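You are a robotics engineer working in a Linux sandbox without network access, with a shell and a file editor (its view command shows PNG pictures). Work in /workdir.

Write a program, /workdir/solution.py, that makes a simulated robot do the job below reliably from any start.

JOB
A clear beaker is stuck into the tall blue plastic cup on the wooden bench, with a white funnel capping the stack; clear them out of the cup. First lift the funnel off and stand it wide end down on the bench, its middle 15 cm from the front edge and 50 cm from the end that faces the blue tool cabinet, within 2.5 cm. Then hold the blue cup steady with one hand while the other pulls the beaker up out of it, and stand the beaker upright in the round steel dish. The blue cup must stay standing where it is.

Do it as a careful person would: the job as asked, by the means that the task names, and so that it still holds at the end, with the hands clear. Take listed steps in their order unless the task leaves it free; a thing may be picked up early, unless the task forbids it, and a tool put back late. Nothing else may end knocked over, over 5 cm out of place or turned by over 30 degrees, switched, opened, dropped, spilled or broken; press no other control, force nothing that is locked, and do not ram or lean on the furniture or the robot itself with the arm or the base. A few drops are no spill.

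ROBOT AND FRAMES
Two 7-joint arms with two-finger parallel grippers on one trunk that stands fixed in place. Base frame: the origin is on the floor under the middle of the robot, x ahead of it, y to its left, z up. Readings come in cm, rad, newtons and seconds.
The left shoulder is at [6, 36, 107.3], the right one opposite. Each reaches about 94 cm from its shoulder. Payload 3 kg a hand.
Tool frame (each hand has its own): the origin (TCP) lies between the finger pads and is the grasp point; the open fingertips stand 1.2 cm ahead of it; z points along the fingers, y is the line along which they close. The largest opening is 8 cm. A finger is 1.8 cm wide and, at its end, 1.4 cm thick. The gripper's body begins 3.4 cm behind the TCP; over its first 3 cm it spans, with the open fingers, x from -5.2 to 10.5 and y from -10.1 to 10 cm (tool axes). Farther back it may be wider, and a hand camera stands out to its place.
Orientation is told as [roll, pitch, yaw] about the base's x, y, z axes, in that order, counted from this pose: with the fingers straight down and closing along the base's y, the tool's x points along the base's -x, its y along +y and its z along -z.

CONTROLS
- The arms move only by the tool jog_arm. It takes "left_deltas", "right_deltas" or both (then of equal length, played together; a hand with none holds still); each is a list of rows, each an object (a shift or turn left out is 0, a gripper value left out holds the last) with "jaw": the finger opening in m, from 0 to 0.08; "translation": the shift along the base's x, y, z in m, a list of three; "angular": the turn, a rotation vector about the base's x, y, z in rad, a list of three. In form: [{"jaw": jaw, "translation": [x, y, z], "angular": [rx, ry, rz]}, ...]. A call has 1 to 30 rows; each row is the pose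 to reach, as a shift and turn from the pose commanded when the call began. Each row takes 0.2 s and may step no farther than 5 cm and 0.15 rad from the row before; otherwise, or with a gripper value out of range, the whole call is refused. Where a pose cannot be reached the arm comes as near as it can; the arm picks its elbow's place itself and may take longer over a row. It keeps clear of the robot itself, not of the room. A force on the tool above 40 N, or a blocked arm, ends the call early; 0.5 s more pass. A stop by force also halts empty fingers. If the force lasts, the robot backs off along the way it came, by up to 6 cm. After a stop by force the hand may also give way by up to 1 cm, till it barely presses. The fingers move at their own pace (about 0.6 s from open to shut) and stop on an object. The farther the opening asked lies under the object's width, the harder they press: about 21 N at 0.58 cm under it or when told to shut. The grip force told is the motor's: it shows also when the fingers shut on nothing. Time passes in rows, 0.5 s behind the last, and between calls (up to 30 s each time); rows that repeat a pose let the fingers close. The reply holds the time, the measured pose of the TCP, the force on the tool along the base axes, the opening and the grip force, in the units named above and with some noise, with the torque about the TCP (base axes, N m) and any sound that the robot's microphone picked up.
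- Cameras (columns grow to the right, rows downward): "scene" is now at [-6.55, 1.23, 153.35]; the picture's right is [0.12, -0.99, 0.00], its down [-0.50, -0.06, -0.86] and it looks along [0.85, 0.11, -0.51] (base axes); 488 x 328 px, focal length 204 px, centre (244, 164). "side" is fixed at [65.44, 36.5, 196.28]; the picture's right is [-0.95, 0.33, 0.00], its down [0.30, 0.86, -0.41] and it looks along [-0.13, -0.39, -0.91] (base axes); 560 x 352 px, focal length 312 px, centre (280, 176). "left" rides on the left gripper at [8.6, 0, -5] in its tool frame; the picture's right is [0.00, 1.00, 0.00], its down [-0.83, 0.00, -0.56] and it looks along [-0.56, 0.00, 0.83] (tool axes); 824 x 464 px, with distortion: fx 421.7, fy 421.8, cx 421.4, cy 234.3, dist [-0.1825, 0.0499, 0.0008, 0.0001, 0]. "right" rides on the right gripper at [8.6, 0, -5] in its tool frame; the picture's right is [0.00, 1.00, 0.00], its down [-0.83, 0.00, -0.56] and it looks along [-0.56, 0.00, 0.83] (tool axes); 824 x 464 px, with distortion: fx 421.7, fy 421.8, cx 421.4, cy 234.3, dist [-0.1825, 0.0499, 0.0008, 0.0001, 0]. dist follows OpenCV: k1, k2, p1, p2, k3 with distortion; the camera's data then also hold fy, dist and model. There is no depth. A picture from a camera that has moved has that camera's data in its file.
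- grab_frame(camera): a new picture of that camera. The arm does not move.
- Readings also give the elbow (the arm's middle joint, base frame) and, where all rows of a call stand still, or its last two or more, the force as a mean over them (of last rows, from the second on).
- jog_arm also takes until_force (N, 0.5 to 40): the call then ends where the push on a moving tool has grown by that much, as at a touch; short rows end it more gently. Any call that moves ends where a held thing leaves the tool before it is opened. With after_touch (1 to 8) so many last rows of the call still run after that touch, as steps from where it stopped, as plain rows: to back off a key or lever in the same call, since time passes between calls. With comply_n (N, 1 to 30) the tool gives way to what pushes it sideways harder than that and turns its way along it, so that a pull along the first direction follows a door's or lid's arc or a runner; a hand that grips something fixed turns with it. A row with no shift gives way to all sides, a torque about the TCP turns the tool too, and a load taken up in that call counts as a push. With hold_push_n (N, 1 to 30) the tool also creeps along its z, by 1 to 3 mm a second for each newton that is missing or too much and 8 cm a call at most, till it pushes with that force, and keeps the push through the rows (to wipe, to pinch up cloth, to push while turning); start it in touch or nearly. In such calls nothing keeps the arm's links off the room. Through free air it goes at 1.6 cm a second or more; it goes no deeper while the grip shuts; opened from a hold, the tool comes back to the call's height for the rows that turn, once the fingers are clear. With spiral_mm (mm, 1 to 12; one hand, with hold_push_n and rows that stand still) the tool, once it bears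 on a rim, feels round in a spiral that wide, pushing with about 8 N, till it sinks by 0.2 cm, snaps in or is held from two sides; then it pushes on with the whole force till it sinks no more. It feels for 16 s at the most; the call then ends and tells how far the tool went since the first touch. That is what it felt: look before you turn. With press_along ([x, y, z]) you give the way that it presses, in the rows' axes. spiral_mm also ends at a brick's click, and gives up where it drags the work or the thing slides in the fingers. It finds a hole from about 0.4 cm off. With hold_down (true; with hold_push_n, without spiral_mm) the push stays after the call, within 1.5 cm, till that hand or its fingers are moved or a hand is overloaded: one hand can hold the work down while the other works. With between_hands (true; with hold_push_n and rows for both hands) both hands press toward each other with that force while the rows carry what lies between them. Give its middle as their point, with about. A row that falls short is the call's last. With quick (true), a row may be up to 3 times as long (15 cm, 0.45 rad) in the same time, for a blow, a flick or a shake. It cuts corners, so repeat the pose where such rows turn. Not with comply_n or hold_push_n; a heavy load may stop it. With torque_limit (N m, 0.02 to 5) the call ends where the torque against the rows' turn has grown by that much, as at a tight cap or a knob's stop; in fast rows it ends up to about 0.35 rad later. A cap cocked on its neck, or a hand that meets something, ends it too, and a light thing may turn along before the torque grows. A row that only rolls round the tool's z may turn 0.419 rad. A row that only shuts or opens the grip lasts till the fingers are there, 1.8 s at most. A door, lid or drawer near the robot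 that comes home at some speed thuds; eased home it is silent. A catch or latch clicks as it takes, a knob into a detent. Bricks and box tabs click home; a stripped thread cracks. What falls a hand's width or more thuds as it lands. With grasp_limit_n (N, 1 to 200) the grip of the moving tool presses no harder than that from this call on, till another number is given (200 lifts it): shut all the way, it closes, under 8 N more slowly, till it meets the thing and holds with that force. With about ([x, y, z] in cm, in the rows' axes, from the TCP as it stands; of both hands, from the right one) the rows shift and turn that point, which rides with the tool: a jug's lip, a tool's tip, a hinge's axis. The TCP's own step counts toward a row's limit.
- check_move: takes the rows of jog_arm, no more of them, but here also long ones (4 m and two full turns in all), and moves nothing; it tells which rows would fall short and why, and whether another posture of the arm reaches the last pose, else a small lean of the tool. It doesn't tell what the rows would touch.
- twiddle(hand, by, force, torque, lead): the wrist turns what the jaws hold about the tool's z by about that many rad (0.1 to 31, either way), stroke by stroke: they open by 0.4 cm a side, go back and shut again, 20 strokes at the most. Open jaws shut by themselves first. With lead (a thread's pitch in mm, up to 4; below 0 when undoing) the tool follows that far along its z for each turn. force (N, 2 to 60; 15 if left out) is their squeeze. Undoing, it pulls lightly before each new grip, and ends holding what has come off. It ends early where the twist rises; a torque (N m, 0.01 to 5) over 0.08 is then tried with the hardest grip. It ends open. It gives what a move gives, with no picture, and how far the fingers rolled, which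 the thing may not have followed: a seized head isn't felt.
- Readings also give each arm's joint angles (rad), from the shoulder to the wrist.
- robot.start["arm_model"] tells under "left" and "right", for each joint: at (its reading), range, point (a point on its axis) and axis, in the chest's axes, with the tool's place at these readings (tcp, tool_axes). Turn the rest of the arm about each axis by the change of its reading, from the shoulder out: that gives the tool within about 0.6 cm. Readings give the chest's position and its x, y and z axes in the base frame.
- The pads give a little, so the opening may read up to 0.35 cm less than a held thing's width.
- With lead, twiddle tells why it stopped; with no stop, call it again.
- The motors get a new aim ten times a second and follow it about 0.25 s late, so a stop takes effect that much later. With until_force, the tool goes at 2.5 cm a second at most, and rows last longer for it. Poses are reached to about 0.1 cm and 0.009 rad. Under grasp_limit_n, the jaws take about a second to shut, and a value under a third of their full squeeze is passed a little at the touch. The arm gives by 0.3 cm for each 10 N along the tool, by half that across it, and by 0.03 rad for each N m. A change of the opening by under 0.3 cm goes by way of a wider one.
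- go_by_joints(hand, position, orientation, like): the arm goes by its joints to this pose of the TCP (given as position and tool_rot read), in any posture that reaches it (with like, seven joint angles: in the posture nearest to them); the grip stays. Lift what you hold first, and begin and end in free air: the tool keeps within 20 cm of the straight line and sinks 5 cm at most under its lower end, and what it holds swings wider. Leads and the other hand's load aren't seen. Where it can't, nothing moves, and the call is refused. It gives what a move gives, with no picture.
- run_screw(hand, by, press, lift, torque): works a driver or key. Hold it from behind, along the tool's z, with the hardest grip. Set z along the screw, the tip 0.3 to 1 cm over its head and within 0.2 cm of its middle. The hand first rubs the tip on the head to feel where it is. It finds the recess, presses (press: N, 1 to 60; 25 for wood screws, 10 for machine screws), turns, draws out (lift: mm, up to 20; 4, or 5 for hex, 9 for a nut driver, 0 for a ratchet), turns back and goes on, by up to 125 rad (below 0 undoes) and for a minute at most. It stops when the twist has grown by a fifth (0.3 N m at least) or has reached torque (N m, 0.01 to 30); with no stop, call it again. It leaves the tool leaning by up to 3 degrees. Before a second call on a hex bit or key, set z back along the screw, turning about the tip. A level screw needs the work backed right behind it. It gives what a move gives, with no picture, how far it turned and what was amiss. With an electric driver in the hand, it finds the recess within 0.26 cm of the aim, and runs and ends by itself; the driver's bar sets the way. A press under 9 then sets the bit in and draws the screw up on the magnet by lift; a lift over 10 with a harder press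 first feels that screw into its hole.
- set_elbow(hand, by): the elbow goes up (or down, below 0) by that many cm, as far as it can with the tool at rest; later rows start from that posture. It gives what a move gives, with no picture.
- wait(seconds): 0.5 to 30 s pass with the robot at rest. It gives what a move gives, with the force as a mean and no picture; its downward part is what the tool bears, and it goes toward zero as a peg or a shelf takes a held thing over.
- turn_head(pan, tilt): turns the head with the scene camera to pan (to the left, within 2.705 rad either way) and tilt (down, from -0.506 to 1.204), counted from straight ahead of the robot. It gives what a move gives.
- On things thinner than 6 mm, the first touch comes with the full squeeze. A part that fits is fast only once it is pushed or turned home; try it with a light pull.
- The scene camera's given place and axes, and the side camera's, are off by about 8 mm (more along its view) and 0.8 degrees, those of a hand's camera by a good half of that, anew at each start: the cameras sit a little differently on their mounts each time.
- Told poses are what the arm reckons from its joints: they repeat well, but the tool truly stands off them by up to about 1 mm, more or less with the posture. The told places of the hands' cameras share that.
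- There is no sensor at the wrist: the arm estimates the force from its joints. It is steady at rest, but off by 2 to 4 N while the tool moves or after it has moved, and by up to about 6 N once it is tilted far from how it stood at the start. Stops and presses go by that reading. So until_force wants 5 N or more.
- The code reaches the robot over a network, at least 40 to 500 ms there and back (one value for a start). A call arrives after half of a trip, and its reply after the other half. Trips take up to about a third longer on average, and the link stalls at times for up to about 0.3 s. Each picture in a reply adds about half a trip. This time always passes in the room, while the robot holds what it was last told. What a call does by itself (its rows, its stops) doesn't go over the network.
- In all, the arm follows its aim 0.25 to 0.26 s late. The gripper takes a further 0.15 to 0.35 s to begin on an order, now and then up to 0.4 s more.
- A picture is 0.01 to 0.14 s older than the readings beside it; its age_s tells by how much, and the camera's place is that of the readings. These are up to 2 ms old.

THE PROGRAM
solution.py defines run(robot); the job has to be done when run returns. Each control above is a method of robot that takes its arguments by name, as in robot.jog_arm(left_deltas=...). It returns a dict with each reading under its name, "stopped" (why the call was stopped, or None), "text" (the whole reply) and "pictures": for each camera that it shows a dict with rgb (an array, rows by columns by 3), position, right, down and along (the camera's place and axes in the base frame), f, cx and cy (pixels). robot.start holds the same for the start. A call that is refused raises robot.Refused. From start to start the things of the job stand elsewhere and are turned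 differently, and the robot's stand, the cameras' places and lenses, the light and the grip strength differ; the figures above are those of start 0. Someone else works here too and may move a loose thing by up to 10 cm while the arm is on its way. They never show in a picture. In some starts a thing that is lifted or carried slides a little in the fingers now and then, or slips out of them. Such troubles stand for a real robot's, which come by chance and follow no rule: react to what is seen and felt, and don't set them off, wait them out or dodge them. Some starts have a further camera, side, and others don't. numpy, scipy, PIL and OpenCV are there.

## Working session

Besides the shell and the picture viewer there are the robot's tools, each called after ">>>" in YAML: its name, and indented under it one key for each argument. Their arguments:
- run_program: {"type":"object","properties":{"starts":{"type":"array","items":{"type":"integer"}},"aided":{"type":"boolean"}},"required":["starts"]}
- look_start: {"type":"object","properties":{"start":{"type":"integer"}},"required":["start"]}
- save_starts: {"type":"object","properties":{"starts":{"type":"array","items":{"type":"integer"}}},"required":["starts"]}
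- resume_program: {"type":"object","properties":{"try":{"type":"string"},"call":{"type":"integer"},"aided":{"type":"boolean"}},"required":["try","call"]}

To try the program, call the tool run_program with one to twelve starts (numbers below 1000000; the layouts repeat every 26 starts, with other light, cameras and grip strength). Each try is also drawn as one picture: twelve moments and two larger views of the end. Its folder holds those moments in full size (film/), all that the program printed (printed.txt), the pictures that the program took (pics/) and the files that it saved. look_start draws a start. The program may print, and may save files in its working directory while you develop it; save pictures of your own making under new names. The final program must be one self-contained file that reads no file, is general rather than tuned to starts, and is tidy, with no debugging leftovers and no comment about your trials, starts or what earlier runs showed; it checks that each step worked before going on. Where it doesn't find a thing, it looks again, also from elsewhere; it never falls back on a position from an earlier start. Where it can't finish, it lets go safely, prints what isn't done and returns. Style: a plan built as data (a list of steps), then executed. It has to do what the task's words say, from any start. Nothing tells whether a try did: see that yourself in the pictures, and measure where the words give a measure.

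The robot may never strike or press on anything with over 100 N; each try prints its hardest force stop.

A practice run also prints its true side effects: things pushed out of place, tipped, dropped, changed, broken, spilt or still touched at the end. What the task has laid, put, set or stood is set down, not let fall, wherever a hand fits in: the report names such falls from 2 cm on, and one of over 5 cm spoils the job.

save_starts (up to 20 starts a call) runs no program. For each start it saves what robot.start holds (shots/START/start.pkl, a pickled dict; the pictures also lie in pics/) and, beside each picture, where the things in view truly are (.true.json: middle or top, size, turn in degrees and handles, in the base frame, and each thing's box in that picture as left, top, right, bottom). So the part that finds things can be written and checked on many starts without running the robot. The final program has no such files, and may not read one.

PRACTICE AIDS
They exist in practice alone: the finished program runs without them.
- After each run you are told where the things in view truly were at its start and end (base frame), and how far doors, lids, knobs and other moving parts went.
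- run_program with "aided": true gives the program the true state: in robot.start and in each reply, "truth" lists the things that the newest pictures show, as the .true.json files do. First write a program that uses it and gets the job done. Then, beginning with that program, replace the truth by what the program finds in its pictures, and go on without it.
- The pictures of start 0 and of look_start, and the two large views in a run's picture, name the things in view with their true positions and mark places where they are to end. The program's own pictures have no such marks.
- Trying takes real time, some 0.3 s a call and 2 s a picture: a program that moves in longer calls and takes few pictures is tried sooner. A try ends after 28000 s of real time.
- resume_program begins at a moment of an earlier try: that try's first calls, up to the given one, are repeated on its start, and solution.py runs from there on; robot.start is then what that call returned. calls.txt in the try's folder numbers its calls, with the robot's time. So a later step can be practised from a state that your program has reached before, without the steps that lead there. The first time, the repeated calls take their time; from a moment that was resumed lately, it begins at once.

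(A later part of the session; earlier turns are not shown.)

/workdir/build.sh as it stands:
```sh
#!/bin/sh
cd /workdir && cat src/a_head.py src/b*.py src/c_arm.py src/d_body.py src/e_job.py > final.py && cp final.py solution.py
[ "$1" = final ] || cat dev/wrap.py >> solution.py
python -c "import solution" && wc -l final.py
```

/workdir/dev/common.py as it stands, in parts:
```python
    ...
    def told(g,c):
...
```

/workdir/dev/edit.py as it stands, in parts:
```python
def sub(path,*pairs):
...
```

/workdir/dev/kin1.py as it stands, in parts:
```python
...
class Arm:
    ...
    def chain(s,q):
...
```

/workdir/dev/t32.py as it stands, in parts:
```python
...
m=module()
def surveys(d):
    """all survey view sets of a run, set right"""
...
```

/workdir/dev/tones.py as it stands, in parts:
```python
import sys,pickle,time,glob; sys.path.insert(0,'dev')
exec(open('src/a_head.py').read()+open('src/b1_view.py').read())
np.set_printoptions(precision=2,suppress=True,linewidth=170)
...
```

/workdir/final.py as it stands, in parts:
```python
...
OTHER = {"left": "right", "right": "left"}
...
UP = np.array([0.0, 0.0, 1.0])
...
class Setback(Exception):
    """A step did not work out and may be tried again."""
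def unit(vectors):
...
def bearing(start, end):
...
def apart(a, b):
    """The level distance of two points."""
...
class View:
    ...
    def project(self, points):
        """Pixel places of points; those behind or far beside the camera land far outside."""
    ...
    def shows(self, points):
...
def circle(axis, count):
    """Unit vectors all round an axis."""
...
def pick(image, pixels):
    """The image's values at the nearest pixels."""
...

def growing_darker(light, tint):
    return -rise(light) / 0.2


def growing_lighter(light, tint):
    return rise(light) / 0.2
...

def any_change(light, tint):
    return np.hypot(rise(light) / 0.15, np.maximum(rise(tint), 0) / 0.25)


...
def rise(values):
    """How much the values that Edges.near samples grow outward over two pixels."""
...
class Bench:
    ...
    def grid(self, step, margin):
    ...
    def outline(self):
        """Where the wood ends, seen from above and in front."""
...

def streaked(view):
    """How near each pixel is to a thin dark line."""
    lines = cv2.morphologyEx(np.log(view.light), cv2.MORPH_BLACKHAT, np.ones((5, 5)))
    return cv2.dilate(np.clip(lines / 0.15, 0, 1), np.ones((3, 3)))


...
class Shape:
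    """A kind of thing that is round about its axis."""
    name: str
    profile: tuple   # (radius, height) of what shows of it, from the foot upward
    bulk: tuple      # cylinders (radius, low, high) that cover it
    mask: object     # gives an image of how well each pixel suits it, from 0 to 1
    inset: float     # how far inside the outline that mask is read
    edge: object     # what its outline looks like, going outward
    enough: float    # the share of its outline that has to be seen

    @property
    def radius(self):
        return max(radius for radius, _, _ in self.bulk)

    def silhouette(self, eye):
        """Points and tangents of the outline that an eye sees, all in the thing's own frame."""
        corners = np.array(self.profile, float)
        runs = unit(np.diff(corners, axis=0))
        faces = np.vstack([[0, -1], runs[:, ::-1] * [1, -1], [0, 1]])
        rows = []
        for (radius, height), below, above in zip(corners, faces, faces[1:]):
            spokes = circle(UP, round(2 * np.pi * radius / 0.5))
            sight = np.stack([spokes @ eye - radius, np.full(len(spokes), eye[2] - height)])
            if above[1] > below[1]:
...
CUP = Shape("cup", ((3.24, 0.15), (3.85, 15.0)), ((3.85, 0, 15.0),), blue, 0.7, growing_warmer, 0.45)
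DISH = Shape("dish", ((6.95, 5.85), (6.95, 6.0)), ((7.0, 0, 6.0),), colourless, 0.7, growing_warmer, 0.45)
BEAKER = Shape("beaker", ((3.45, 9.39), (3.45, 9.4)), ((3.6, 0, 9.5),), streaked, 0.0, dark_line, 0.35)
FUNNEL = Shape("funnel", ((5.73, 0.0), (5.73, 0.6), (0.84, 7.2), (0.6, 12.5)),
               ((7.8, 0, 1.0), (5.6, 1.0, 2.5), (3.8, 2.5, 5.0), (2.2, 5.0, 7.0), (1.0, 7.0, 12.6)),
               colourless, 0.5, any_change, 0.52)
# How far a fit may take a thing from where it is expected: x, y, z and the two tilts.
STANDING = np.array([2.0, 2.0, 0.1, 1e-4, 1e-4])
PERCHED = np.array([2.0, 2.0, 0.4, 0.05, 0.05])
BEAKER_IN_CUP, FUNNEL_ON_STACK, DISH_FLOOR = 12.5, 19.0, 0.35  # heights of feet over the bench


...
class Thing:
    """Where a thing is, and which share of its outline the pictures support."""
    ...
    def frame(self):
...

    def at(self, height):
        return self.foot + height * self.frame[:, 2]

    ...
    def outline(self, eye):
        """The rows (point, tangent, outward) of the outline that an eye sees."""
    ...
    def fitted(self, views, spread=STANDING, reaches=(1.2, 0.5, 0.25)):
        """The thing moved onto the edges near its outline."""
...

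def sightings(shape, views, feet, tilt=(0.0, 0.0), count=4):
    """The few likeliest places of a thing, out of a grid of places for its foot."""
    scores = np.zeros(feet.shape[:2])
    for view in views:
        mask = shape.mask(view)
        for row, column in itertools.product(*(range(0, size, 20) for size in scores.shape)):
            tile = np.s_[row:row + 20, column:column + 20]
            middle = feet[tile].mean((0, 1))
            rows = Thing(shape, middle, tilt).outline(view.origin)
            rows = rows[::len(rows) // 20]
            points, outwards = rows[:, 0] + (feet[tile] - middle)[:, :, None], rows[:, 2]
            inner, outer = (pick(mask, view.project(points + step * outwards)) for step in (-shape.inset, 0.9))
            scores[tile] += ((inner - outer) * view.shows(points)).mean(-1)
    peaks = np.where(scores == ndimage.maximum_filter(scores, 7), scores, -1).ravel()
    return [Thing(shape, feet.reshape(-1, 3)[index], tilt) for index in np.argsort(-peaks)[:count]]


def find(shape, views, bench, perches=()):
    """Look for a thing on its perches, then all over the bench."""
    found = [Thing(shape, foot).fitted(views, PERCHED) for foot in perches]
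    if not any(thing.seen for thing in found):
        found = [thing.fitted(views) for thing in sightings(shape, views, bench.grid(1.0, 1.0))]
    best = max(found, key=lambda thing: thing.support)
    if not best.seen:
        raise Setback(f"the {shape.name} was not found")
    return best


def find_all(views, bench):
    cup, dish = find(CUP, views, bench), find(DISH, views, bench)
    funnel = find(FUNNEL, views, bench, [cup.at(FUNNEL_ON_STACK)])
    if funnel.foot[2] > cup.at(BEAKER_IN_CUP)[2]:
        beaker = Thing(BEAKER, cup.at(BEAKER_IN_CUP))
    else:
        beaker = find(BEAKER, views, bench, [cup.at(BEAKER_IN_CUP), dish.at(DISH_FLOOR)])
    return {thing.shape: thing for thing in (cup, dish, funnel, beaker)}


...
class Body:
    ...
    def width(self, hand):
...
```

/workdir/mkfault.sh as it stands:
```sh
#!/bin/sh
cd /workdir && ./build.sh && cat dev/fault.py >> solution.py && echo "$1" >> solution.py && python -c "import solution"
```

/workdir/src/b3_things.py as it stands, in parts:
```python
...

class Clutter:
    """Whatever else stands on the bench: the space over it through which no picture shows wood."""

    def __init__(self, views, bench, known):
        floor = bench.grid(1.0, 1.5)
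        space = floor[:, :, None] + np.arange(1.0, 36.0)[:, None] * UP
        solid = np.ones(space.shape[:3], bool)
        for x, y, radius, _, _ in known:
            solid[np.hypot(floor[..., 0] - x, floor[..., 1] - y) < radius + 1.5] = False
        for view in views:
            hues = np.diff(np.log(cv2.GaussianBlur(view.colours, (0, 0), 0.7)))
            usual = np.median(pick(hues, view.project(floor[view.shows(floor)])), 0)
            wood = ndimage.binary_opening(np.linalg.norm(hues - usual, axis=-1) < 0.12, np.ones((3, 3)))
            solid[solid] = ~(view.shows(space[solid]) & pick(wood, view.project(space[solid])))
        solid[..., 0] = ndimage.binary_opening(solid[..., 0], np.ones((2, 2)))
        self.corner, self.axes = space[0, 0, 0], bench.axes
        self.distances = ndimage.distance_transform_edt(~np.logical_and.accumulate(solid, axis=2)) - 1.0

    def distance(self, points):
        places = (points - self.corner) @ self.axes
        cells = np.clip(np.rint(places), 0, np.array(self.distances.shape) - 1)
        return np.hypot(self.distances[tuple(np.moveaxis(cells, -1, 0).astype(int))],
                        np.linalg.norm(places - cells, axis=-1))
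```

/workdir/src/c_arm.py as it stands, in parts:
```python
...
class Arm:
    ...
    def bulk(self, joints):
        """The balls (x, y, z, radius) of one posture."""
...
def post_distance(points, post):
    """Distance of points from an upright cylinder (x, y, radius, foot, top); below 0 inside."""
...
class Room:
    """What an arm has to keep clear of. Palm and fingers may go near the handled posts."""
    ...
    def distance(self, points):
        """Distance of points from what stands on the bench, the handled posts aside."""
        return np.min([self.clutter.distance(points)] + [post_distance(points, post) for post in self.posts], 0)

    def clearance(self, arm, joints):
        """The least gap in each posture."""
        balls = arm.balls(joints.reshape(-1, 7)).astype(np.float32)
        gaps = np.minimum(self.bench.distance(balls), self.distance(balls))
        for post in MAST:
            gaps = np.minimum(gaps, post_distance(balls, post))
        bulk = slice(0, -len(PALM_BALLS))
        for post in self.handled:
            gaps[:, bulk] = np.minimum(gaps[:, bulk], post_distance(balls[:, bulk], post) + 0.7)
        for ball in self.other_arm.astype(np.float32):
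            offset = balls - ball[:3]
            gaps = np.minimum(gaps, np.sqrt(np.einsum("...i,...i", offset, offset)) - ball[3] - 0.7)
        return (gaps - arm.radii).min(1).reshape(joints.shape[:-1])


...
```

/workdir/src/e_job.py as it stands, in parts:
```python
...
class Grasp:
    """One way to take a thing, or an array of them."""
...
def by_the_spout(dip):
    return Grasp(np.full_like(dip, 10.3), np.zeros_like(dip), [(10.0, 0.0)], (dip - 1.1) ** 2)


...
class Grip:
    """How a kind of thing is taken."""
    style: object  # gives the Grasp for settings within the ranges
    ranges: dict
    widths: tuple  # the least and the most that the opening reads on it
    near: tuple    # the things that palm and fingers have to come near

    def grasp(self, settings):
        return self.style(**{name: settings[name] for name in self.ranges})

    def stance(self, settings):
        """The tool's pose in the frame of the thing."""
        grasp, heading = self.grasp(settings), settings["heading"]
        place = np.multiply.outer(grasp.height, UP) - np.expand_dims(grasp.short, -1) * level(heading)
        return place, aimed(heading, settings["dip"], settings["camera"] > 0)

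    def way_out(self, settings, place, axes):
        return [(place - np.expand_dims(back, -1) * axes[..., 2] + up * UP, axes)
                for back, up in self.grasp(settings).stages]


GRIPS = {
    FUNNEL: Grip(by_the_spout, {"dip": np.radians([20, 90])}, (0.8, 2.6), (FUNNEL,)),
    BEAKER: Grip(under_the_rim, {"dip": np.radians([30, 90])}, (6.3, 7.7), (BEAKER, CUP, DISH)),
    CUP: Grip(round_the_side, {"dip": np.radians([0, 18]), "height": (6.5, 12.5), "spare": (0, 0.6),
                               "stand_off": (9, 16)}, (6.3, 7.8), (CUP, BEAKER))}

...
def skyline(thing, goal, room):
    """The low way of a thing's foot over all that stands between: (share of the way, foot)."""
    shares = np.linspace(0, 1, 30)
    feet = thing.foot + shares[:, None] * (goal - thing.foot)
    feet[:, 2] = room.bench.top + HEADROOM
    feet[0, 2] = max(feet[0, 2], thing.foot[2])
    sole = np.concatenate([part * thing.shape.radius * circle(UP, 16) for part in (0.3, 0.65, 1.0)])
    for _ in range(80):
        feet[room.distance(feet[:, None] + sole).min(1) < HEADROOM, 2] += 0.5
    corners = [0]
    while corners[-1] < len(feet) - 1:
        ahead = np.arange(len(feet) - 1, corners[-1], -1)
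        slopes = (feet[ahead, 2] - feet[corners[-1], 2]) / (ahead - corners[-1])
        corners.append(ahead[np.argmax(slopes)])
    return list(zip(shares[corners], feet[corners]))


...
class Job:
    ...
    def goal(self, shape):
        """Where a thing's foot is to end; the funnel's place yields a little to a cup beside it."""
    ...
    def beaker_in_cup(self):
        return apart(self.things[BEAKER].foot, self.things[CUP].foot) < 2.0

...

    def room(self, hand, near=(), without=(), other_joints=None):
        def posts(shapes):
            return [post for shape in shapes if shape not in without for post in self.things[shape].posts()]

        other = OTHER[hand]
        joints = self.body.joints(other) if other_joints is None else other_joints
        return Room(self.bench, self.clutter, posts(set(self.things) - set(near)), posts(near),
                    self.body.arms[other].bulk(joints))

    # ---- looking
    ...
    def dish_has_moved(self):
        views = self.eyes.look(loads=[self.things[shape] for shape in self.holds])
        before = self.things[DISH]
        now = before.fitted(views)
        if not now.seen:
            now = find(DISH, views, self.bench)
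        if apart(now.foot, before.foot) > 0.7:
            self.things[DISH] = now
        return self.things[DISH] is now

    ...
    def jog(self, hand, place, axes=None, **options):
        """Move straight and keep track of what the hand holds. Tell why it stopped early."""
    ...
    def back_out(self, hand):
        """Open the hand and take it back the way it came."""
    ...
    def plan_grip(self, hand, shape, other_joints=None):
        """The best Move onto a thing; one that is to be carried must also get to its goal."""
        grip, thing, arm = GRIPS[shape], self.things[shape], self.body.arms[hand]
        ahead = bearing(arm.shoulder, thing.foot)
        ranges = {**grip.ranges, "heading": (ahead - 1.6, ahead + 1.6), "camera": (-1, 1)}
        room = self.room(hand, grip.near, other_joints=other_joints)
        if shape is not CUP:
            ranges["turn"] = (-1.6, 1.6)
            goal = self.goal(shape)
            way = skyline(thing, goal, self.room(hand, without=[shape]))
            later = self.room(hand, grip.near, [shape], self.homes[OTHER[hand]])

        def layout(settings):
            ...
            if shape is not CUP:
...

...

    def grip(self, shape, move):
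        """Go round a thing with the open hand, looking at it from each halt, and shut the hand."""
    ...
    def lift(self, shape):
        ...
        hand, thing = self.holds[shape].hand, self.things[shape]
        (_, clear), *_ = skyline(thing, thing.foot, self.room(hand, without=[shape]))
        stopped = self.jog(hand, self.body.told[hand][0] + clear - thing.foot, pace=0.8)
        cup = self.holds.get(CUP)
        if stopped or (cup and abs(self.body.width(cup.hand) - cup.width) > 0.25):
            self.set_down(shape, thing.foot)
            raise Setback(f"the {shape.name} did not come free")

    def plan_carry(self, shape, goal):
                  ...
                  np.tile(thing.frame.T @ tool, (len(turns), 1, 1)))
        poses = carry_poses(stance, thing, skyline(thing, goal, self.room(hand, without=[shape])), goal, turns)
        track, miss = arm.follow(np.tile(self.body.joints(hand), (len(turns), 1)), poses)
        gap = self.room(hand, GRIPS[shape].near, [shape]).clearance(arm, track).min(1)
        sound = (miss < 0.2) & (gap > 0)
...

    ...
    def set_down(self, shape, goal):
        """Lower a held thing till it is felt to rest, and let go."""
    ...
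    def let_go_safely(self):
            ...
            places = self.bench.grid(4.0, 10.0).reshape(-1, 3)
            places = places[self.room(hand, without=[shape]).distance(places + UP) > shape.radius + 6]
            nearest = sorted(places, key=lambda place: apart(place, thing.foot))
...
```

View /workdir/dev/lying2.png

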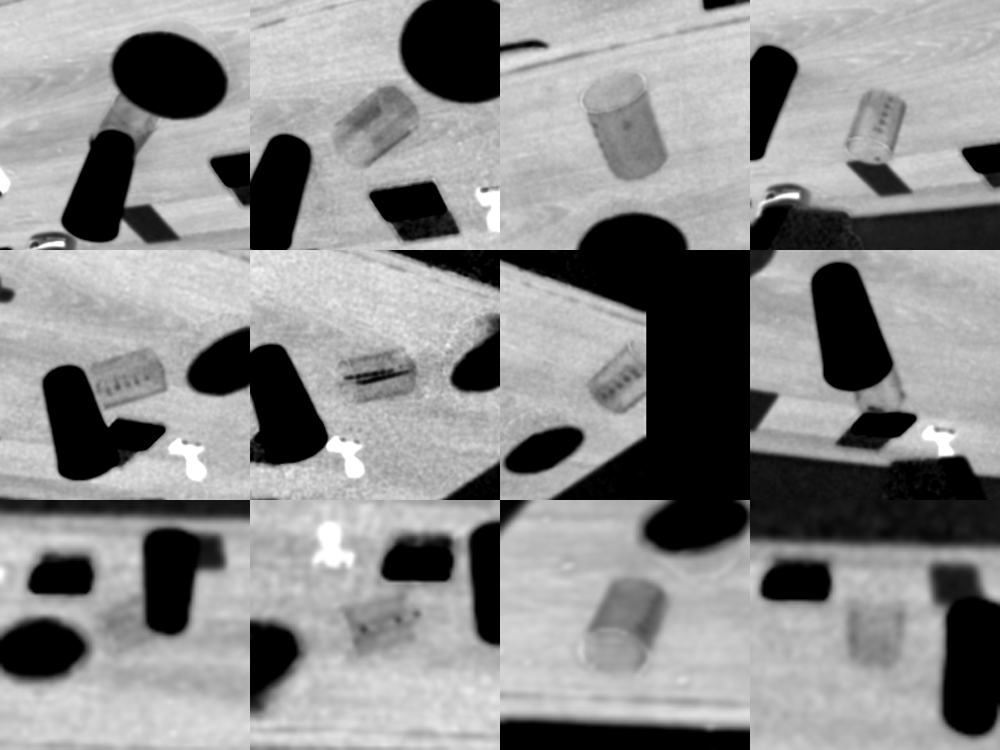

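```bash
cd /workdir && cat dev/edit.py && cp final.py dev/v011_check.py && cmp dev/v011.py dev/v011_check.py; cat > dev/e40.py <<'EOF'
import sys; sys.path.insert(0,'/workdir/dev')
from edit import sub
sub('b1_view.py',
('''def growing_darker(light, tint):
    return -rise(light) / 0.2


''',''),
('''def any_change(light, tint):''','''def growing_unveiled(light, tint):
    warmth = tint / light
    return rise(warmth) / 0.12 * (np.roll(warmth, 4, 1) > 0.45)


def any_change(light, tint):'''))
sub('b3_things.py',
('''def streaked(view):
    """How near each pixel is to a thin dark line."""
    lines = cv2.morphologyEx(np.log(view.light), cv2.MORPH_BLACKHAT, np.ones((5, 5)))
    return cv2.dilate(np.clip(lines / 0.15, 0, 1), np.ones((3, 3)))
''','''def veiled(view):
    """Wood that is seen through glass, which takes some of its colour."""
    return np.interp(view.warmth, [0.4, 0.6, 1.2], [0, 1, 0])
'''),
('''    enough: float    # the share of its outline that has to be seen
''','''    enough: float    # the share of its outline that has to be seen
    lying: tuple = None  # the tilt and the height of its foot when it has fallen over
'''),
('''BEAKER = Shape("beaker", ((3.45, 9.39), (3.45, 9.4)), ((3.6, 0, 9.5),), streaked, 0.0, dark_line, 0.35)
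''','''# Of the clear beaker, only the rim shows everywhere; its whole glass shows against the wood.
BEAKER = Shape("beaker", ((3.45, 9.39), (3.45, 9.4)), ((3.6, 0, 9.5),), None, 0.0, dark_line, 0.35)
GLASS = Shape("beaker", ((3.3, 0.1), (3.35, 9.4)), BEAKER.bulk, veiled, 0.7, growing_unveiled, 0.4, (np.pi / 2, 3.35))
'''),
('''               colourless, 0.5, any_change, 0.52)''','''               colourless, 0.5, any_change, 0.52, (1.96, 5.3))'''),
('''PERCHED = np.array([2.0, 2.0, 0.4, 0.05, 0.05])
''','''PERCHED = np.array([2.0, 2.0, 0.4, 0.05, 0.05])
FALLEN = np.array([2.0, 2.0, 0.2, 0.2, 0.2])
'''),
('''def sightings(shape, views, feet, tilt=(0.0, 0.0), count=4):
    """The few likeliest places of a thing, out of a grid of places for its foot."""
    scores = np.zeros(feet.shape[:2])
    for view in views:
        mask = shape.mask(view)
        for row, column in itertools.product(*(range(0, size, 20) for size in scores.shape)):
            tile = np.s_[row:row + 20, column:column + 20]
            middle = feet[tile].mean((0, 1))
            rows = Thing(shape, middle, tilt).outline(view.origin)
            rows = rows[::len(rows) // 20]
            points, outwards = rows[:, 0] + (feet[tile] - middle)[:, :, None], rows[:, 2]
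            inner, outer = (pick(mask, view.project(points + step * outwards)) for step in (-shape.inset, 0.9))
            scores[tile] += ((inner - outer) * view.shows(points)).mean(-1)
    peaks = np.where(scores == ndimage.maximum_filter(scores, 7), scores, -1).ravel()
    return [Thing(shape, feet.reshape(-1, 3)[index], tilt) for index in np.argsort(-peaks)[:count]]


def find(shape, views, bench, perches=()):
    """Look for a thing on its perches, then all over the bench."""
    found = [Thing(shape, foot).fitted(views, PERCHED) for foot in perches]
    if not any(thing.seen for thing in found):
        found = [thing.fitted(views) for thing in sightings(shape, views, bench.grid(1.0, 1.0))]
    best = max(found, key=lambda thing: thing.support)
    if not best.seen:
        raise Setback(f"the {shape.name} was not found")
    return best


def find_all(views, bench):
    cup, dish = find(CUP, views, bench), find(DISH, views, bench)
    funnel = find(FUNNEL, views, bench, [cup.at(FUNNEL_ON_STACK)])
    if funnel.foot[2] > cup.at(BEAKER_IN_CUP)[2]:
        beaker = Thing(BEAKER, cup.at(BEAKER_IN_CUP))
    else:
        beaker = find(BEAKER, views, bench, [cup.at(BEAKER_IN_CUP), dish.at(DISH_FLOOR)])
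    return {thing.shape: thing for thing in (cup, dish, funnel, beaker)}
''','''def sightings(shape, views, feet, tilts=((0.0, 0.0),), count=4):
    """The few likeliest places of a thing, out of some tilts and a grid of places for its foot."""
    scores = np.zeros((len(tilts), *feet.shape[:2]))
    for view in views:
        mask = shape.mask(view)
        for index, row, column in itertools.product(range(len(tilts)), *(range(0, n, 20) for n in feet.shape[:2])):
            tile = np.s_[row:row + 20, column:column + 20]
            middle = feet[tile].mean((0, 1))
            rows = Thing(shape, middle, tilts[index]).outline(view.origin)
            rows = rows[::len(rows) // 20]
            points, outwards = rows[:, 0] + (feet[tile] - middle)[:, :, None], rows[:, 2]
            inner, outer = (pick(mask, view.project(points + step * outwards)) for step in (-shape.inset, 0.9))
            scores[index][tile] += ((inner - outer) * view.shows(points)).mean(-1)
    peaks = np.where(scores == ndimage.maximum_filter(scores, (1, 7, 7)), scores, -1)
    return [Thing(shape, feet[row, column], tilts[index])
            for index, row, column in zip(*np.unravel_index(np.argsort(-peaks, axis=None)[:count], peaks.shape))]


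def surest(things):
    return max(things, key=lambda thing: thing.support)


def find(shape, views, bench):
    """Look for a thing all over the bench: standing, and in doubt also lying."""
    best = surest(thing.fitted(views) for thing in sightings(shape, views, bench.grid(1.0, 1.0)))
    if shape.lying and best.support < shape.enough + 0.2:
        tilt, height = shape.lying
        fallen = sightings(shape, views, bench.grid(1.5, 0.0) + height * UP, tilt * circle(UP, 16)[:, :2], 8)
        best = surest([best] + [thing.fitted(views, FALLEN) for thing in fallen])
    if not best.seen:
        raise Setback(f"the {shape.name} was not found")
    return best


def find_beaker(views, bench, cup, dish):
    """Look for its rim over the cup and the dish, then for its glass over the wood."""
    perched = surest(Thing(BEAKER, foot).fitted(views, PERCHED) for foot in (cup.at(BEAKER_IN_CUP), dish.at(DISH_FLOOR)))
    if perched.seen:
        return perched
    glass = find(GLASS, views, bench)
    ways_round = [Thing(BEAKER, glass.foot, glass.tilt)]
    if glass.fallen:
        ways_round.append(Thing(BEAKER, glass.at(9.5), glass.tilt - np.pi * unit(np.array(glass.tilt))))
    return max(ways_round, key=lambda beaker: beaker.fitted(views, reaches=(0.5, 0.25)).support)


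def find_all(views, bench):
    cup, dish = find(CUP, views, bench), find(DISH, views, bench)
    funnel, beaker = Thing(FUNNEL, cup.at(FUNNEL_ON_STACK)).fitted(views, PERCHED), Thing(BEAKER, cup.at(BEAKER_IN_CUP))
    if not funnel.seen:
        funnel, beaker = find(FUNNEL, views, bench), find_beaker(views, bench, cup, dish)
    return {thing.shape: thing for thing in (cup, dish, funnel, beaker)}
'''),
('''    def at(self, height):
        return self.foot''','''    @property
    def fallen(self):
        return np.hypot(*self.tilt) > 1.0

    def at(self, height):
        return self.foot'''))
EOF
python dev/e40.py && ./build.sh && cat > dev/t33.py <<'EOF'
from t32 import *
import time
for d,p,ks in (('runs/014_start14',(70.5,3.5,93.3),(-2,-1)),('runs/014_start16',(65,18.8,93.3),(-2,-1)),('runs/012_start4',(56.8,41.6,93.3),(-2,-1)),(glob.glob('runs/*_start108')[0],(79,-1.8,95),(2,3)),('runs/011_start120',(0,0,0),(1,2)),('runs/011_start121',(0,0,0),(1,2))):
    job,S=surveys(d)
    for k in ks:
        V=S[k][2]; t0=time.time(); G=m.GLASS
        st=m.surest(t.fitted(V) for t in m.sightings(G,V,job.bench.grid(1,1)))
        ly=m.surest(t.fitted(V,m.FALLEN) for t in m.sightings(G,V,job.bench.grid(1.5,0)+3.35*m.UP,np.pi/2*m.circle(m.UP,16)[:,:2],8))
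        w=[m.Thing(m.BEAKER,ly.foot,ly.tilt),m.Thing(m.BEAKER,ly.at(9.5),ly.tilt-np.pi*m.unit(np.array(ly.tilt)))]
        print(d[-8:],p,'| st',st.at(4.75),round(st.support,2),'| ly',ly.at(4.75),ly.frame[:,2],round(ly.support,2),'rim',[round(x.fitted(V,reaches=(.5,.25)).support,2) for x in w],round(time.time()-t0,1))
EOF
cd dev && sed -i "s#'runs/#'/workdir/runs/#g" t33.py && python t33.py
```

```text
def sub(path,*pairs):
    path='/workdir/src/'+path; s=open(path).read()
    for a,b in pairs:
        assert s.count(a)==1,(path,a,s.count(a))
        s=s.replace(a,b)
    open(path,'w').write(s)
1487 final.py
_start14 (70.5, 3.5, 93.3) | st [71.75  3.17 94.81] 0.19 | ly [103.05 -45.29  93.17] [ 0.01 -1.   -0.06] 0.27 rim [np.float64(0.2), np.float64(0.12)] 5.5
_start14 (70.5, 3.5, 93.3) | st [71.72  3.14 94.81] 0.19 | ly [101.53 -43.11  94.24] [-0.29 -0.94  0.16] 0.35 rim [np.float64(0.2), np.float64(0.47)] 5.3
_start16 (65, 18.8, 93.3) | st [ 96.81 -51.64  94.46] 0.13 | ly [65.06 18.6  93.42] [-0.44  0.9  -0.02] 0.66 rim [np.float64(0.44), np.float64(0.36)] 5.5
_start16 (65, 18.8, 93.3) | st [ 97.14 -52.08  94.44] 0.18 | ly [65.04 18.59 93.46] [-0.46  0.89 -0.01] 0.66 rim [np.float64(0.46), np.float64(0.38)] 5.5
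2_start4 (56.8, 41.6, 93.3) | st [55.48 41.65 95.12] 0.24 | ly [56.65 41.53 93.67] [0.99 0.11 0.  ] 0.79 rim [np.float64(0.3), np.float64(0.82)] 4.9
2_start4 (56.8, 41.6, 93.3) | st [55.53 41.71 95.15] 0.22 | ly [56.67 41.55 93.66] [0.99 0.11 0.01] 0.8 rim [np.float64(0.3), np.float64(0.82)] 5.0
start108 (79, -1.8, 95) | st [79.08 -1.7  94.94] 0.49 | ly [102.84 -61.66  93.57] [ 0.01 -1.    0.02] 0.28 rim [np.float64(0.02), np.float64(0.25)] 5.1
start108 (79, -1.8, 95) | st [79.09 -1.69 94.98] 0.5 | ly [103.01 -61.81  93.44] [ 0.05 -1.   -0.  ] 0.28 rim [np.float64(0.09), np.float64(0.28)] 5.4
start120 (0, 0, 0) | st [92.2  23.55 94.82] 0.16 | ly [102.95 -45.14  93.34] [-0.04 -1.   -0.04] 0.25 rim [np.float64(0.18), np.float64(0.1)] 5.2
start120 (0, 0, 0) | st [62.43 26.06 94.79] 0.12 | ly [103.13 -45.63  93.13] [ 0.01 -1.   -0.08] 0.27 rim [np.float64(0.15), np.float64(0.09)] 4.9
start121 (0, 0, 0) | st [ 99.66 -51.43  94.65] 0.09 | ly [108.47 -55.02  92.86] [ 0.01  1.   -0.05] 0.32 rim [np.float64(0.19), np.float64(0.15)] 4.4
start121 (0, 0, 0) | st [97.11  3.21 94.61] 0.08 | ly [106.68 -48.08  93.67] [-0.06  1.    0.08] 0.23 rim [np.float64(0.05), np.float64(0.2)] 5.0
```

```bash
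cd /workdir/dev && cat > t34.py <<'EOF'
from t32 import *
tiles=[]
for d,p in (('/workdir/runs/014_start16',(65,18.8,93.3)),('/workdir/runs/014_start14',(70.5,3.5,93.3))):
    job,S=surveys(d); row=[]
    for v in S[-1][2]:
        x,y=v.project(np.array(p)).astype(int); r=52 if v.camera!='scene' else 20
        im=v.picture['rgb'][y-r:y+r,x-r:x+r].astype(float); im=np.clip((im-np.median(im))*2.2+128,0,255).astype(np.uint8)
        row.append(cv2.resize(im,(340,340),interpolation=cv2.INTER_CUBIC))
    tiles.append(np.hstack(row))
cv2.imwrite('lying3.png',np.vstack(tiles)[...,::-1])
EOF
python t34.py
```

```text
(no output)
```

View /workdir/dev/lying3.png

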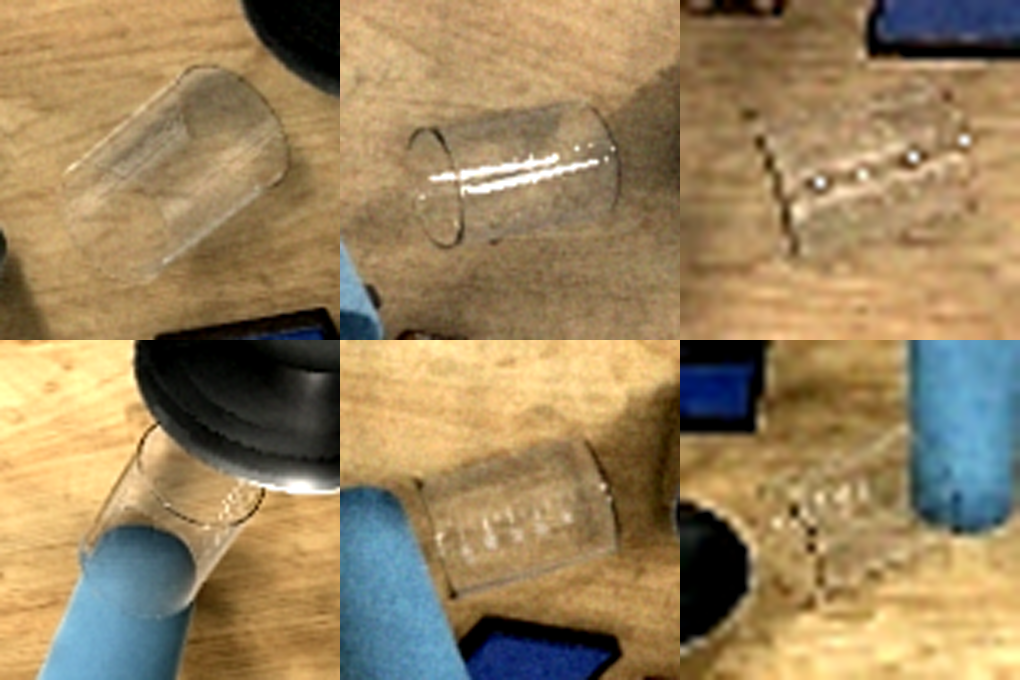

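```bash
cd /workdir && cat > dev/e41.py <<'EOF'
import sys; sys.path.insert(0,'/workdir/dev')
from edit import sub
sub('c_arm.py',
('''        """Distance of points from what stands on the bench, the handled posts aside."""
        return np.min([self.clutter.distance(points)] + [post_distance(points, post) for post in self.posts], 0)
''','''        """Distance of points from the other arm and from what stands on the bench, the handled posts aside."""
        gaps = np.min([self.clutter.distance(points)] + [post_distance(points, post) for post in self.posts], 0)
        for ball in self.other_arm.astype(np.float32):
            offset = points - ball[:3]
            gaps = np.minimum(gaps, np.sqrt(np.einsum("...i,...i", offset, offset)) - ball[3] - 0.7)
        return gaps
'''),
('''        for ball in self.other_arm.astype(np.float32):
            offset = balls - ball[:3]
            gaps = np.minimum(gaps, np.sqrt(np.einsum("...i,...i", offset, offset)) - ball[3] - 0.7)
''',''))
sub('e_job.py',
('''    return Grasp(np.full_like(dip, 10.3), np.zeros_like(dip), [(10.0, 0.0)], (dip - 1.1) ** 2)
''','''    """Near its tip; level fingers, which a fallen funnel needs, take it nearer to the cone."""
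    return Grasp(np.interp(dip, [0.25, 0.4], [8.6, 10.3]), np.zeros_like(dip), [(10.0, 0.0)], (dip - 1.1) ** 2)
'''),
('''    near: tuple    # the things that palm and fingers have to come near
''',''),
('''np.radians([20, 90])}, (0.8, 2.6), (FUNNEL,)),''','''np.radians([0, 90])}, (0.8, 2.6)),'''),
('''(6.3, 7.7), (BEAKER, CUP, DISH)),''','''(6.3, 7.7)),'''),
('''(6.3, 7.8), (CUP, BEAKER))}''','''(6.3, 7.8))}'''),
('''    feet[0, 2] = max(feet[0, 2], thing.foot[2])
''','''    turning_room = (thing.shape.radius + 5.0) * thing.fallen
    feet[0, 2] = max(feet[0, 2] + turning_room, thing.foot[2])
'''),
('''    def room(self, hand, near=(), without=(), other_joints=None):
        def posts(shapes):
            return [post for shape in shapes if shape not in without for post in self.things[shape].posts()]

        other = OTHER[hand]
        joints = self.body.joints(other) if other_joints is None else other_joints
        return Room(self.bench, self.clutter, posts(set(self.things) - set(near)), posts(near),
                    self.body.arms[other].bulk(joints))
''','''    def room(self, hand, spots=(), without=None, other_joints=None):
        """What is in a hand's way; the things on the spots count as handled."""
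        other, posts = OTHER[hand], ([], [])
        for thing in self.things.values():
            if thing.shape is not without:
                posts[any(apart(thing.foot, spot) < 4.0 for spot in spots)].extend(thing.posts())
        joints = self.body.joints(other) if other_joints is None else other_joints
        return Room(self.bench, self.clutter, *posts, self.body.arms[other].bulk(joints))
'''),
('''        ahead = bearing(arm.shoulder, thing.foot)
''','''        ahead = bearing((0, 0), -thing.frame[2]) if thing.fallen else bearing(arm.shoulder, thing.foot)
'''),
('''        room = self.room(hand, grip.near, other_joints=other_joints)
''','''        room = self.room(hand, [thing.foot], other_joints=other_joints)
'''),
('''            goal = self.goal(shape)
            way = skyline(thing, goal, self.room(hand, without=[shape]))
            later = self.room(hand, grip.near, [shape], self.homes[OTHER[hand]])
''','''            goal, away = self.goal(shape), self.homes[OTHER[hand]]
            way = skyline(thing, goal, self.room(hand, [], shape, away))
            later = self.room(hand, [thing.foot, goal], shape, away)
'''),
('''        (_, clear), *_ = skyline(thing, thing.foot, self.room(hand, without=[shape]))
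        stopped = self.jog(hand, self.body.told[hand][0] + clear - thing.foot, pace=0.8)
        cup = self.holds.get(CUP)
        if stopped or (cup and abs(self.body.width(cup.hand) - cup.width) > 0.25):
            self.set_down(shape, thing.foot)
            raise Setback(f"the {shape.name} did not come free")
''','''        start, cup = self.body.told[hand][0], self.holds.get(CUP)
        (_, clear), *_ = skyline(thing, thing.foot, self.room(hand, [], shape, self.homes[OTHER[hand]]))
        stopped = self.jog(hand, start + clear - thing.foot, pace=0.8)
        if stopped or (cup and self.body.width(cup.hand) < cup.width - 0.2):
            # The tapered cup may have slid up in its hand; it then comes down with the beaker.
            self.jog(hand, start + UP, pace=0.6, until_force=8)
            self.back_out(OTHER[hand])
            self.set_down(shape, thing.foot)
            raise Setback(f"the {shape.name} did not come free")
'''),
('''skyline(thing, goal, self.room(hand, without=[shape])), goal, turns)''','''skyline(thing, goal, self.room(hand, [], shape)), goal, turns)'''),
('''self.room(hand, GRIPS[shape].near, [shape]).clearance''','''self.room(hand, [thing.foot, goal], shape).clearance'''),
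('''self.room(hand, without=[shape]).distance(places + UP)''','''self.room(hand, [], shape).distance(places + UP)'''),
('''        return apart(self.things[BEAKER].foot, self.things[CUP].foot) < 2.0''','''        return apart(self.things[BEAKER].foot, self.things[CUP].foot) < 2.0'''),
)
EOF
python dev/e41.py && ./build.sh && cat > dev/t35.py <<'EOF'
from t32 import *
job,S=surveys('/workdir/runs/014_start14'); V=S[-1][2]; G=m.GLASS
for t in m.sightings(G,V,job.bench.grid(1.5,0)+3.35*m.UP,np.pi/2*m.circle(m.UP,16)[:,:2],24):
    f=t.fitted(V,m.FALLEN); print(t.at(4.75)[:2],f.at(4.75)[:2],round(f.support,2),end=' | ')
EOF
cd dev; python t35.py
```

```text
1492 final.py
[101.64 -42.3 ] [101.53 -43.11] 0.35 | [101.62   5.7 ] [100.34   6.01] 0.12 | [101.63 -18.3 ] [100.51 -18.84] 0.12 | [100.12  -1.8 ] [99.57 -1.47] 0.21 | [101.3    3.06] [101.58   3.  ] 0.09 | [101.33 -55.44] [101.79 -54.57] 0.26 | [106.15 -56.8 ] [104.29 -56.5 ] 0.11 | [101.6  59.7] [103.33  60.21] 0.23 | [100.13  -9.3 ] [99.16 -9.83] 0.11 | [101.63 -17.8 ] [100.72 -18.8 ] 0.15 | [101.31 -22.44] [100.65 -22.8 ] 0.19 | [100.44   6.06] [99.68  6.1 ] 0.14 | [101.31 -10.44] [101.19  -9.77] 0.11 | [101.32 -49.44] [101.35 -49.91] 0.26 | [100.45 -17.94] [100.03 -18.8 ] 0.14 | [71.26  2.58] [71.26  2.56] 0.24 | [71.87  4.43] [72.43  5.07] 0.23 | [107.31  -9.16] [108.99  -8.4 ] 0.1 | [71.74  4.76] [71.01  4.16] 0.35 | [101.95 -11.94] [101.71 -11.55] 0.07 | [101.62   6.2 ] [100.18   6.06] 0.08 | [101.92  55.56] [102.61  55.46] 0.1 | [100.46 -41.94] [100.06 -42.44] 0.18 | [100.14 -31.8 ] [100.31 -32.49] 0.46 | 
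```

```bash
cd /workdir/dev && cat > t36.py <<'EOF'
from t32 import *
job,S=surveys('/workdir/runs/014_start14'); V=S[-1][2]
ims=[cv2.resize((m.veiled(v)*255).astype(np.uint8),(420,240),interpolation=cv2.INTER_AREA) for v in V]
cv2.imwrite('veil.png',np.hstack(ims))
EOF
python t36.py
```

```text
(no output)
```

View /workdir/dev/veil.png

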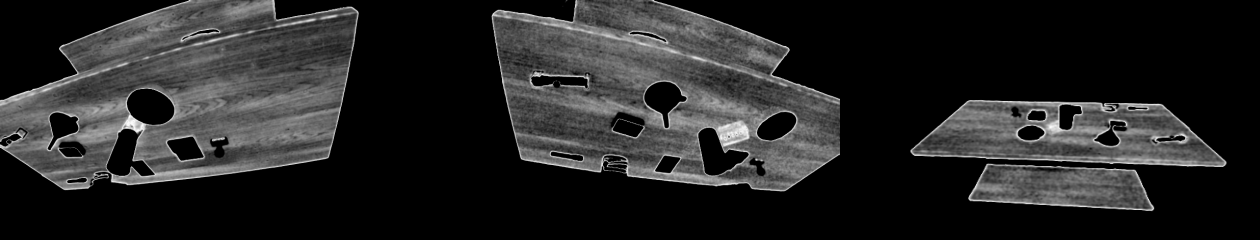

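```bash
cd /workdir && python - <<'EOF'
import sys; sys.path.insert(0,'/workdir/dev')
from edit import sub
sub('b3_things.py',('''    return np.interp(view.warmth, [0.4, 0.6, 1.2], [0, 1, 0])
''','''    share = view.warmth / np.median(view.warmth[view.warmth > 0.5])
    return ndimage.grey_opening(np.interp(share, [0.3, 0.5, 0.75, 0.95], [0, 1, 1, 0]), 5)
'''))
EOF
./build.sh; cd dev; python t33.py | sed 's/np.float64//g'
```

```text
1493 final.py
_start14 (70.5, 3.5, 93.3) | st [69.74  5.08 94.83] 0.19 | ly [70.57  3.77 93.56] [ 0.66 -0.75 -0.01] 0.63 rim [(0.19), (0.37)] 5.1
_start14 (70.5, 3.5, 93.3) | st [69.83  4.93 94.83] 0.24 | ly [70.57  3.76 93.58] [ 0.66 -0.75  0.  ] 0.61 rim [(0.17), (0.39)] 4.5
_start16 (65, 18.8, 93.3) | st [65.2  20.   94.49] 0.31 | ly [65.04 18.65 93.45] [ 0.38 -0.92  0.09] 0.67 rim [(0.28), (0.53)] 5.0
_start16 (65, 18.8, 93.3) | st [65.14 20.02 94.49] 0.27 | ly [65.01 18.64 93.48] [ 0.39 -0.92  0.09] 0.68 rim [(0.31), (0.5)] 4.3
2_start4 (56.8, 41.6, 93.3) | st [56.08 41.49 94.97] 0.27 | ly [56.65 41.53 93.67] [0.99 0.11 0.  ] 0.79 rim [(0.3), (0.82)] 4.0
2_start4 (56.8, 41.6, 93.3) | st [55.87 41.52 95.  ] 0.24 | ly [56.67 41.55 93.66] [0.99 0.11 0.01] 0.8 rim [(0.3), (0.82)] 4.8
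start108 (79, -1.8, 95) | st [79.08 -1.7  94.94] 0.49 | ly [79.97 -2.87 93.38] [ 0.71 -0.7  -0.05] 0.42 rim [(0.07), (0.18)] 5.5
start108 (79, -1.8, 95) | st [79.09 -1.69 94.98] 0.5 | ly [79.95 -2.87 93.58] [-0.71  0.7   0.04] 0.42 rim [(0.2), (0.07)] 5.5
start120 (0, 0, 0) | st [91.9  29.38 94.81] 0.21 | ly [106.79   9.5   92.76] [ 0.23  0.96 -0.15] 0.29 rim [(0.09), (0.07)] 5.4
start120 (0, 0, 0) | st [56.29 34.13 94.92] 0.18 | ly [106.88  20.96  93.04] [ 0.43  0.9  -0.09] 0.37 rim [(0.1), (0.17)] 5.3
start121 (0, 0, 0) | st [ 98.66 -10.06  94.63] 0.2 | ly [112.05   7.54  92.44] [ 0.29  0.94 -0.17] 0.24 rim [(0.09), (0.12)] 4.4
start121 (0, 0, 0) | st [62.93 44.77 94.77] 0.2 | ly [106.58 -50.29  93.66] [-0.06 -0.99  0.09] 0.31 rim [(0.18), (0.12)] 4.7
```

```bash
cd /workdir && python - <<'EOF'
import sys; sys.path.insert(0,'/workdir/dev')
from edit import sub
p='/workdir/src/b3_things.py'; s=open(p).read()
a=s.index('def surest(things):'); b=s.index('class Clutter:')
s=s[:a]+'''def perched(shape, views, *feet):
    for foot in feet:
        yield Thing(shape, foot).fitted(views, PERCHED)


def standing(shape, views, bench):
    for thing in sightings(shape, views, bench.grid(1.0, 1.0), [(0.0, 0.0)], 4):
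        yield thing.fitted(views)


def lying(shape, views, bench):
    tilt, height = shape.fallen
    for thing in sightings(shape, views, bench.grid(1.5, 0.0) + height * UP, tilt * circle(UP, 16)[:, :2], 14):
        yield thing.fitted(views, LYING)


def loose_beakers(views, bench):
    """Where the glass shows against the wood; the rim tells which end is open."""
    for glass in itertools.chain(standing(GLASS, views, bench), lying(GLASS, views, bench)):
        rim = replace(glass, shape=BEAKER).fitted(views, reaches=(0.5, 0.25))
        yield replace(glass, shape=BEAKER, support=glass.seen * (glass.support + rim.support) / 2)


def find(*searches):
    """The best supported thing of the first search that sees one."""
    for things in searches:
        best = max(things, key=lambda thing: thing.support)
        if best.seen:
            return best
    raise Setback(f"the {best.shape.name} was not found")


def find_all(views, bench):
    cup, dish = (find(standing(shape, views, bench)) for shape in (CUP, DISH))
    funnel = find(perched(FUNNEL, views, cup.at(FUNNEL_ON_STACK)),
                  standing(FUNNEL, views, bench), lying(FUNNEL, views, bench))
    beaker = Thing(BEAKER, cup.at(BEAKER_IN_CUP))
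    if funnel.foot[2] < beaker.foot[2]:
        beaker = find(perched(BEAKER, views, beaker.foot, dish.at(DISH_FLOOR)), loose_beakers(views, bench))
    return {thing.shape: thing for thing in (cup, dish, funnel, beaker)}


'''+s[b:]
open(p,'w').write(s)
sub('b3_things.py',('tilts=((0.0, 0.0),), count=4):','tilts, count):'),('FALLEN = np','LYING = np'),
('''    lying: tuple = None  # the tilt and the height of its foot when it has fallen over''','''    fallen: tuple = None  # the tilt and the height of its foot when it lies on its side'''))
sub('e_job.py',('now = find(DISH, views, self.bench)','now = find(standing(DISH, views, self.bench))'))
EOF
cat > dev/t37.py <<'EOF'
from t32 import *
import time
for d,p,ks in (('014_start14',(70.5,3.5,93.3),(-1,)),('014_start16',(65,18.8,93.3),(-1,)),('012_start4',(56.8,41.6,93.3),(-1,)),('01*_start108',(79,-1.8,95),(2,)),('011_start120',(0,0,0),(1,2)),('011_start121',(0,0,0),(1,2))):
    job,S=surveys(glob.glob('/workdir/runs/'+d)[0])
    for k in ks:
        t0=time.time(); B=sorted(m.loose_beakers(S[k][2],job.bench),key=lambda t:-t.support)
        print(d,p,B[0].at(4.75),B[0].frame[:,2],[(round(float(b.support),2),int(round(b.frame[:,2]@B[0].frame[:,2]))) for b in B[:9]],round(time.time()-t0,1))
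EOF
./mkfault.sh '_drop_during("stand the beaker in the dish", (0.2, 0.9))'; cd dev; python t37.py
```

```text
1499 final.py
014_start14 (70.5, 3.5, 93.3) [70.6   3.76 93.58] [-0.67  0.74  0.  ] [(0.48, 1), (0.44, 1), (0.39, -1), (0.33, -1), (0.0, 0), (0.0, 0), (0.0, 0), (0.0, 0), (0.0, -1)] 6.1
014_start16 (65, 18.8, 93.3) [65.04 18.59 93.46] [-0.46  0.89 -0.01] [(0.56, 1), (0.51, -1), (0.49, -1), (0.48, 1), (0.4, -1), (0.39, 1), (0.35, 1), (0.27, -1), (0.0, 0)] 5.9
012_start4 (56.8, 41.6, 93.3) [56.67 41.56 93.77] [-0.99 -0.11  0.03] [(0.78, 1), (0.78, 1), (0.55, -1), (0.54, -1), (0.39, 1), (0.0, 0), (0.0, 0), (0.0, 0), (0.0, 0)] 5.2
01*_start108 (79, -1.8, 95) [79.08 -1.7  94.94] [ 0. -0.  1.] [(0.6, 1), (0.28, 0), (0.24, 0), (0.0, 1), (0.0, 1), (0.0, 1), (0.0, 0), (0.0, 0), (0.0, 0)] 6.2
011_start120 (0, 0, 0) [ 95.01 -18.82  94.77] [0. 0. 1.] [(0.0, 1), (0.0, 1), (0.0, 1), (0.0, 1), (0.0, 0), (0.0, 0), (0.0, 0), (0.0, 0), (0.0, 0)] 5.7
011_start120 (0, 0, 0) [55.43 28.02 94.83] [-0. -0.  1.] [(0.0, 1), (0.0, 1), (0.0, 1), (0.0, 1), (0.0, 0), (0.0, 0), (0.0, 0), (0.0, 0), (0.0, 0)] 6.1
011_start121 (0, 0, 0) [112.61   5.78  94.65] [ 0. -0.  1.] [(0.0, 1), (0.0, 1), (0.0, 1), (0.0, 1), (0.0, 0), (0.0, 0), (0.0, 0), (0.0, 0), (0.0, 0)] 6.0
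011_start121 (0, 0, 0) [62.93 44.77 94.77] [ 0. -0.  1.] [(0.0, 1), (0.0, 1), (0.0, 1), (0.0, 1), (0.0, 0), (0.0, 0), (0.0, 0), (0.0, 0), (0.0, 0)] 5.8
```

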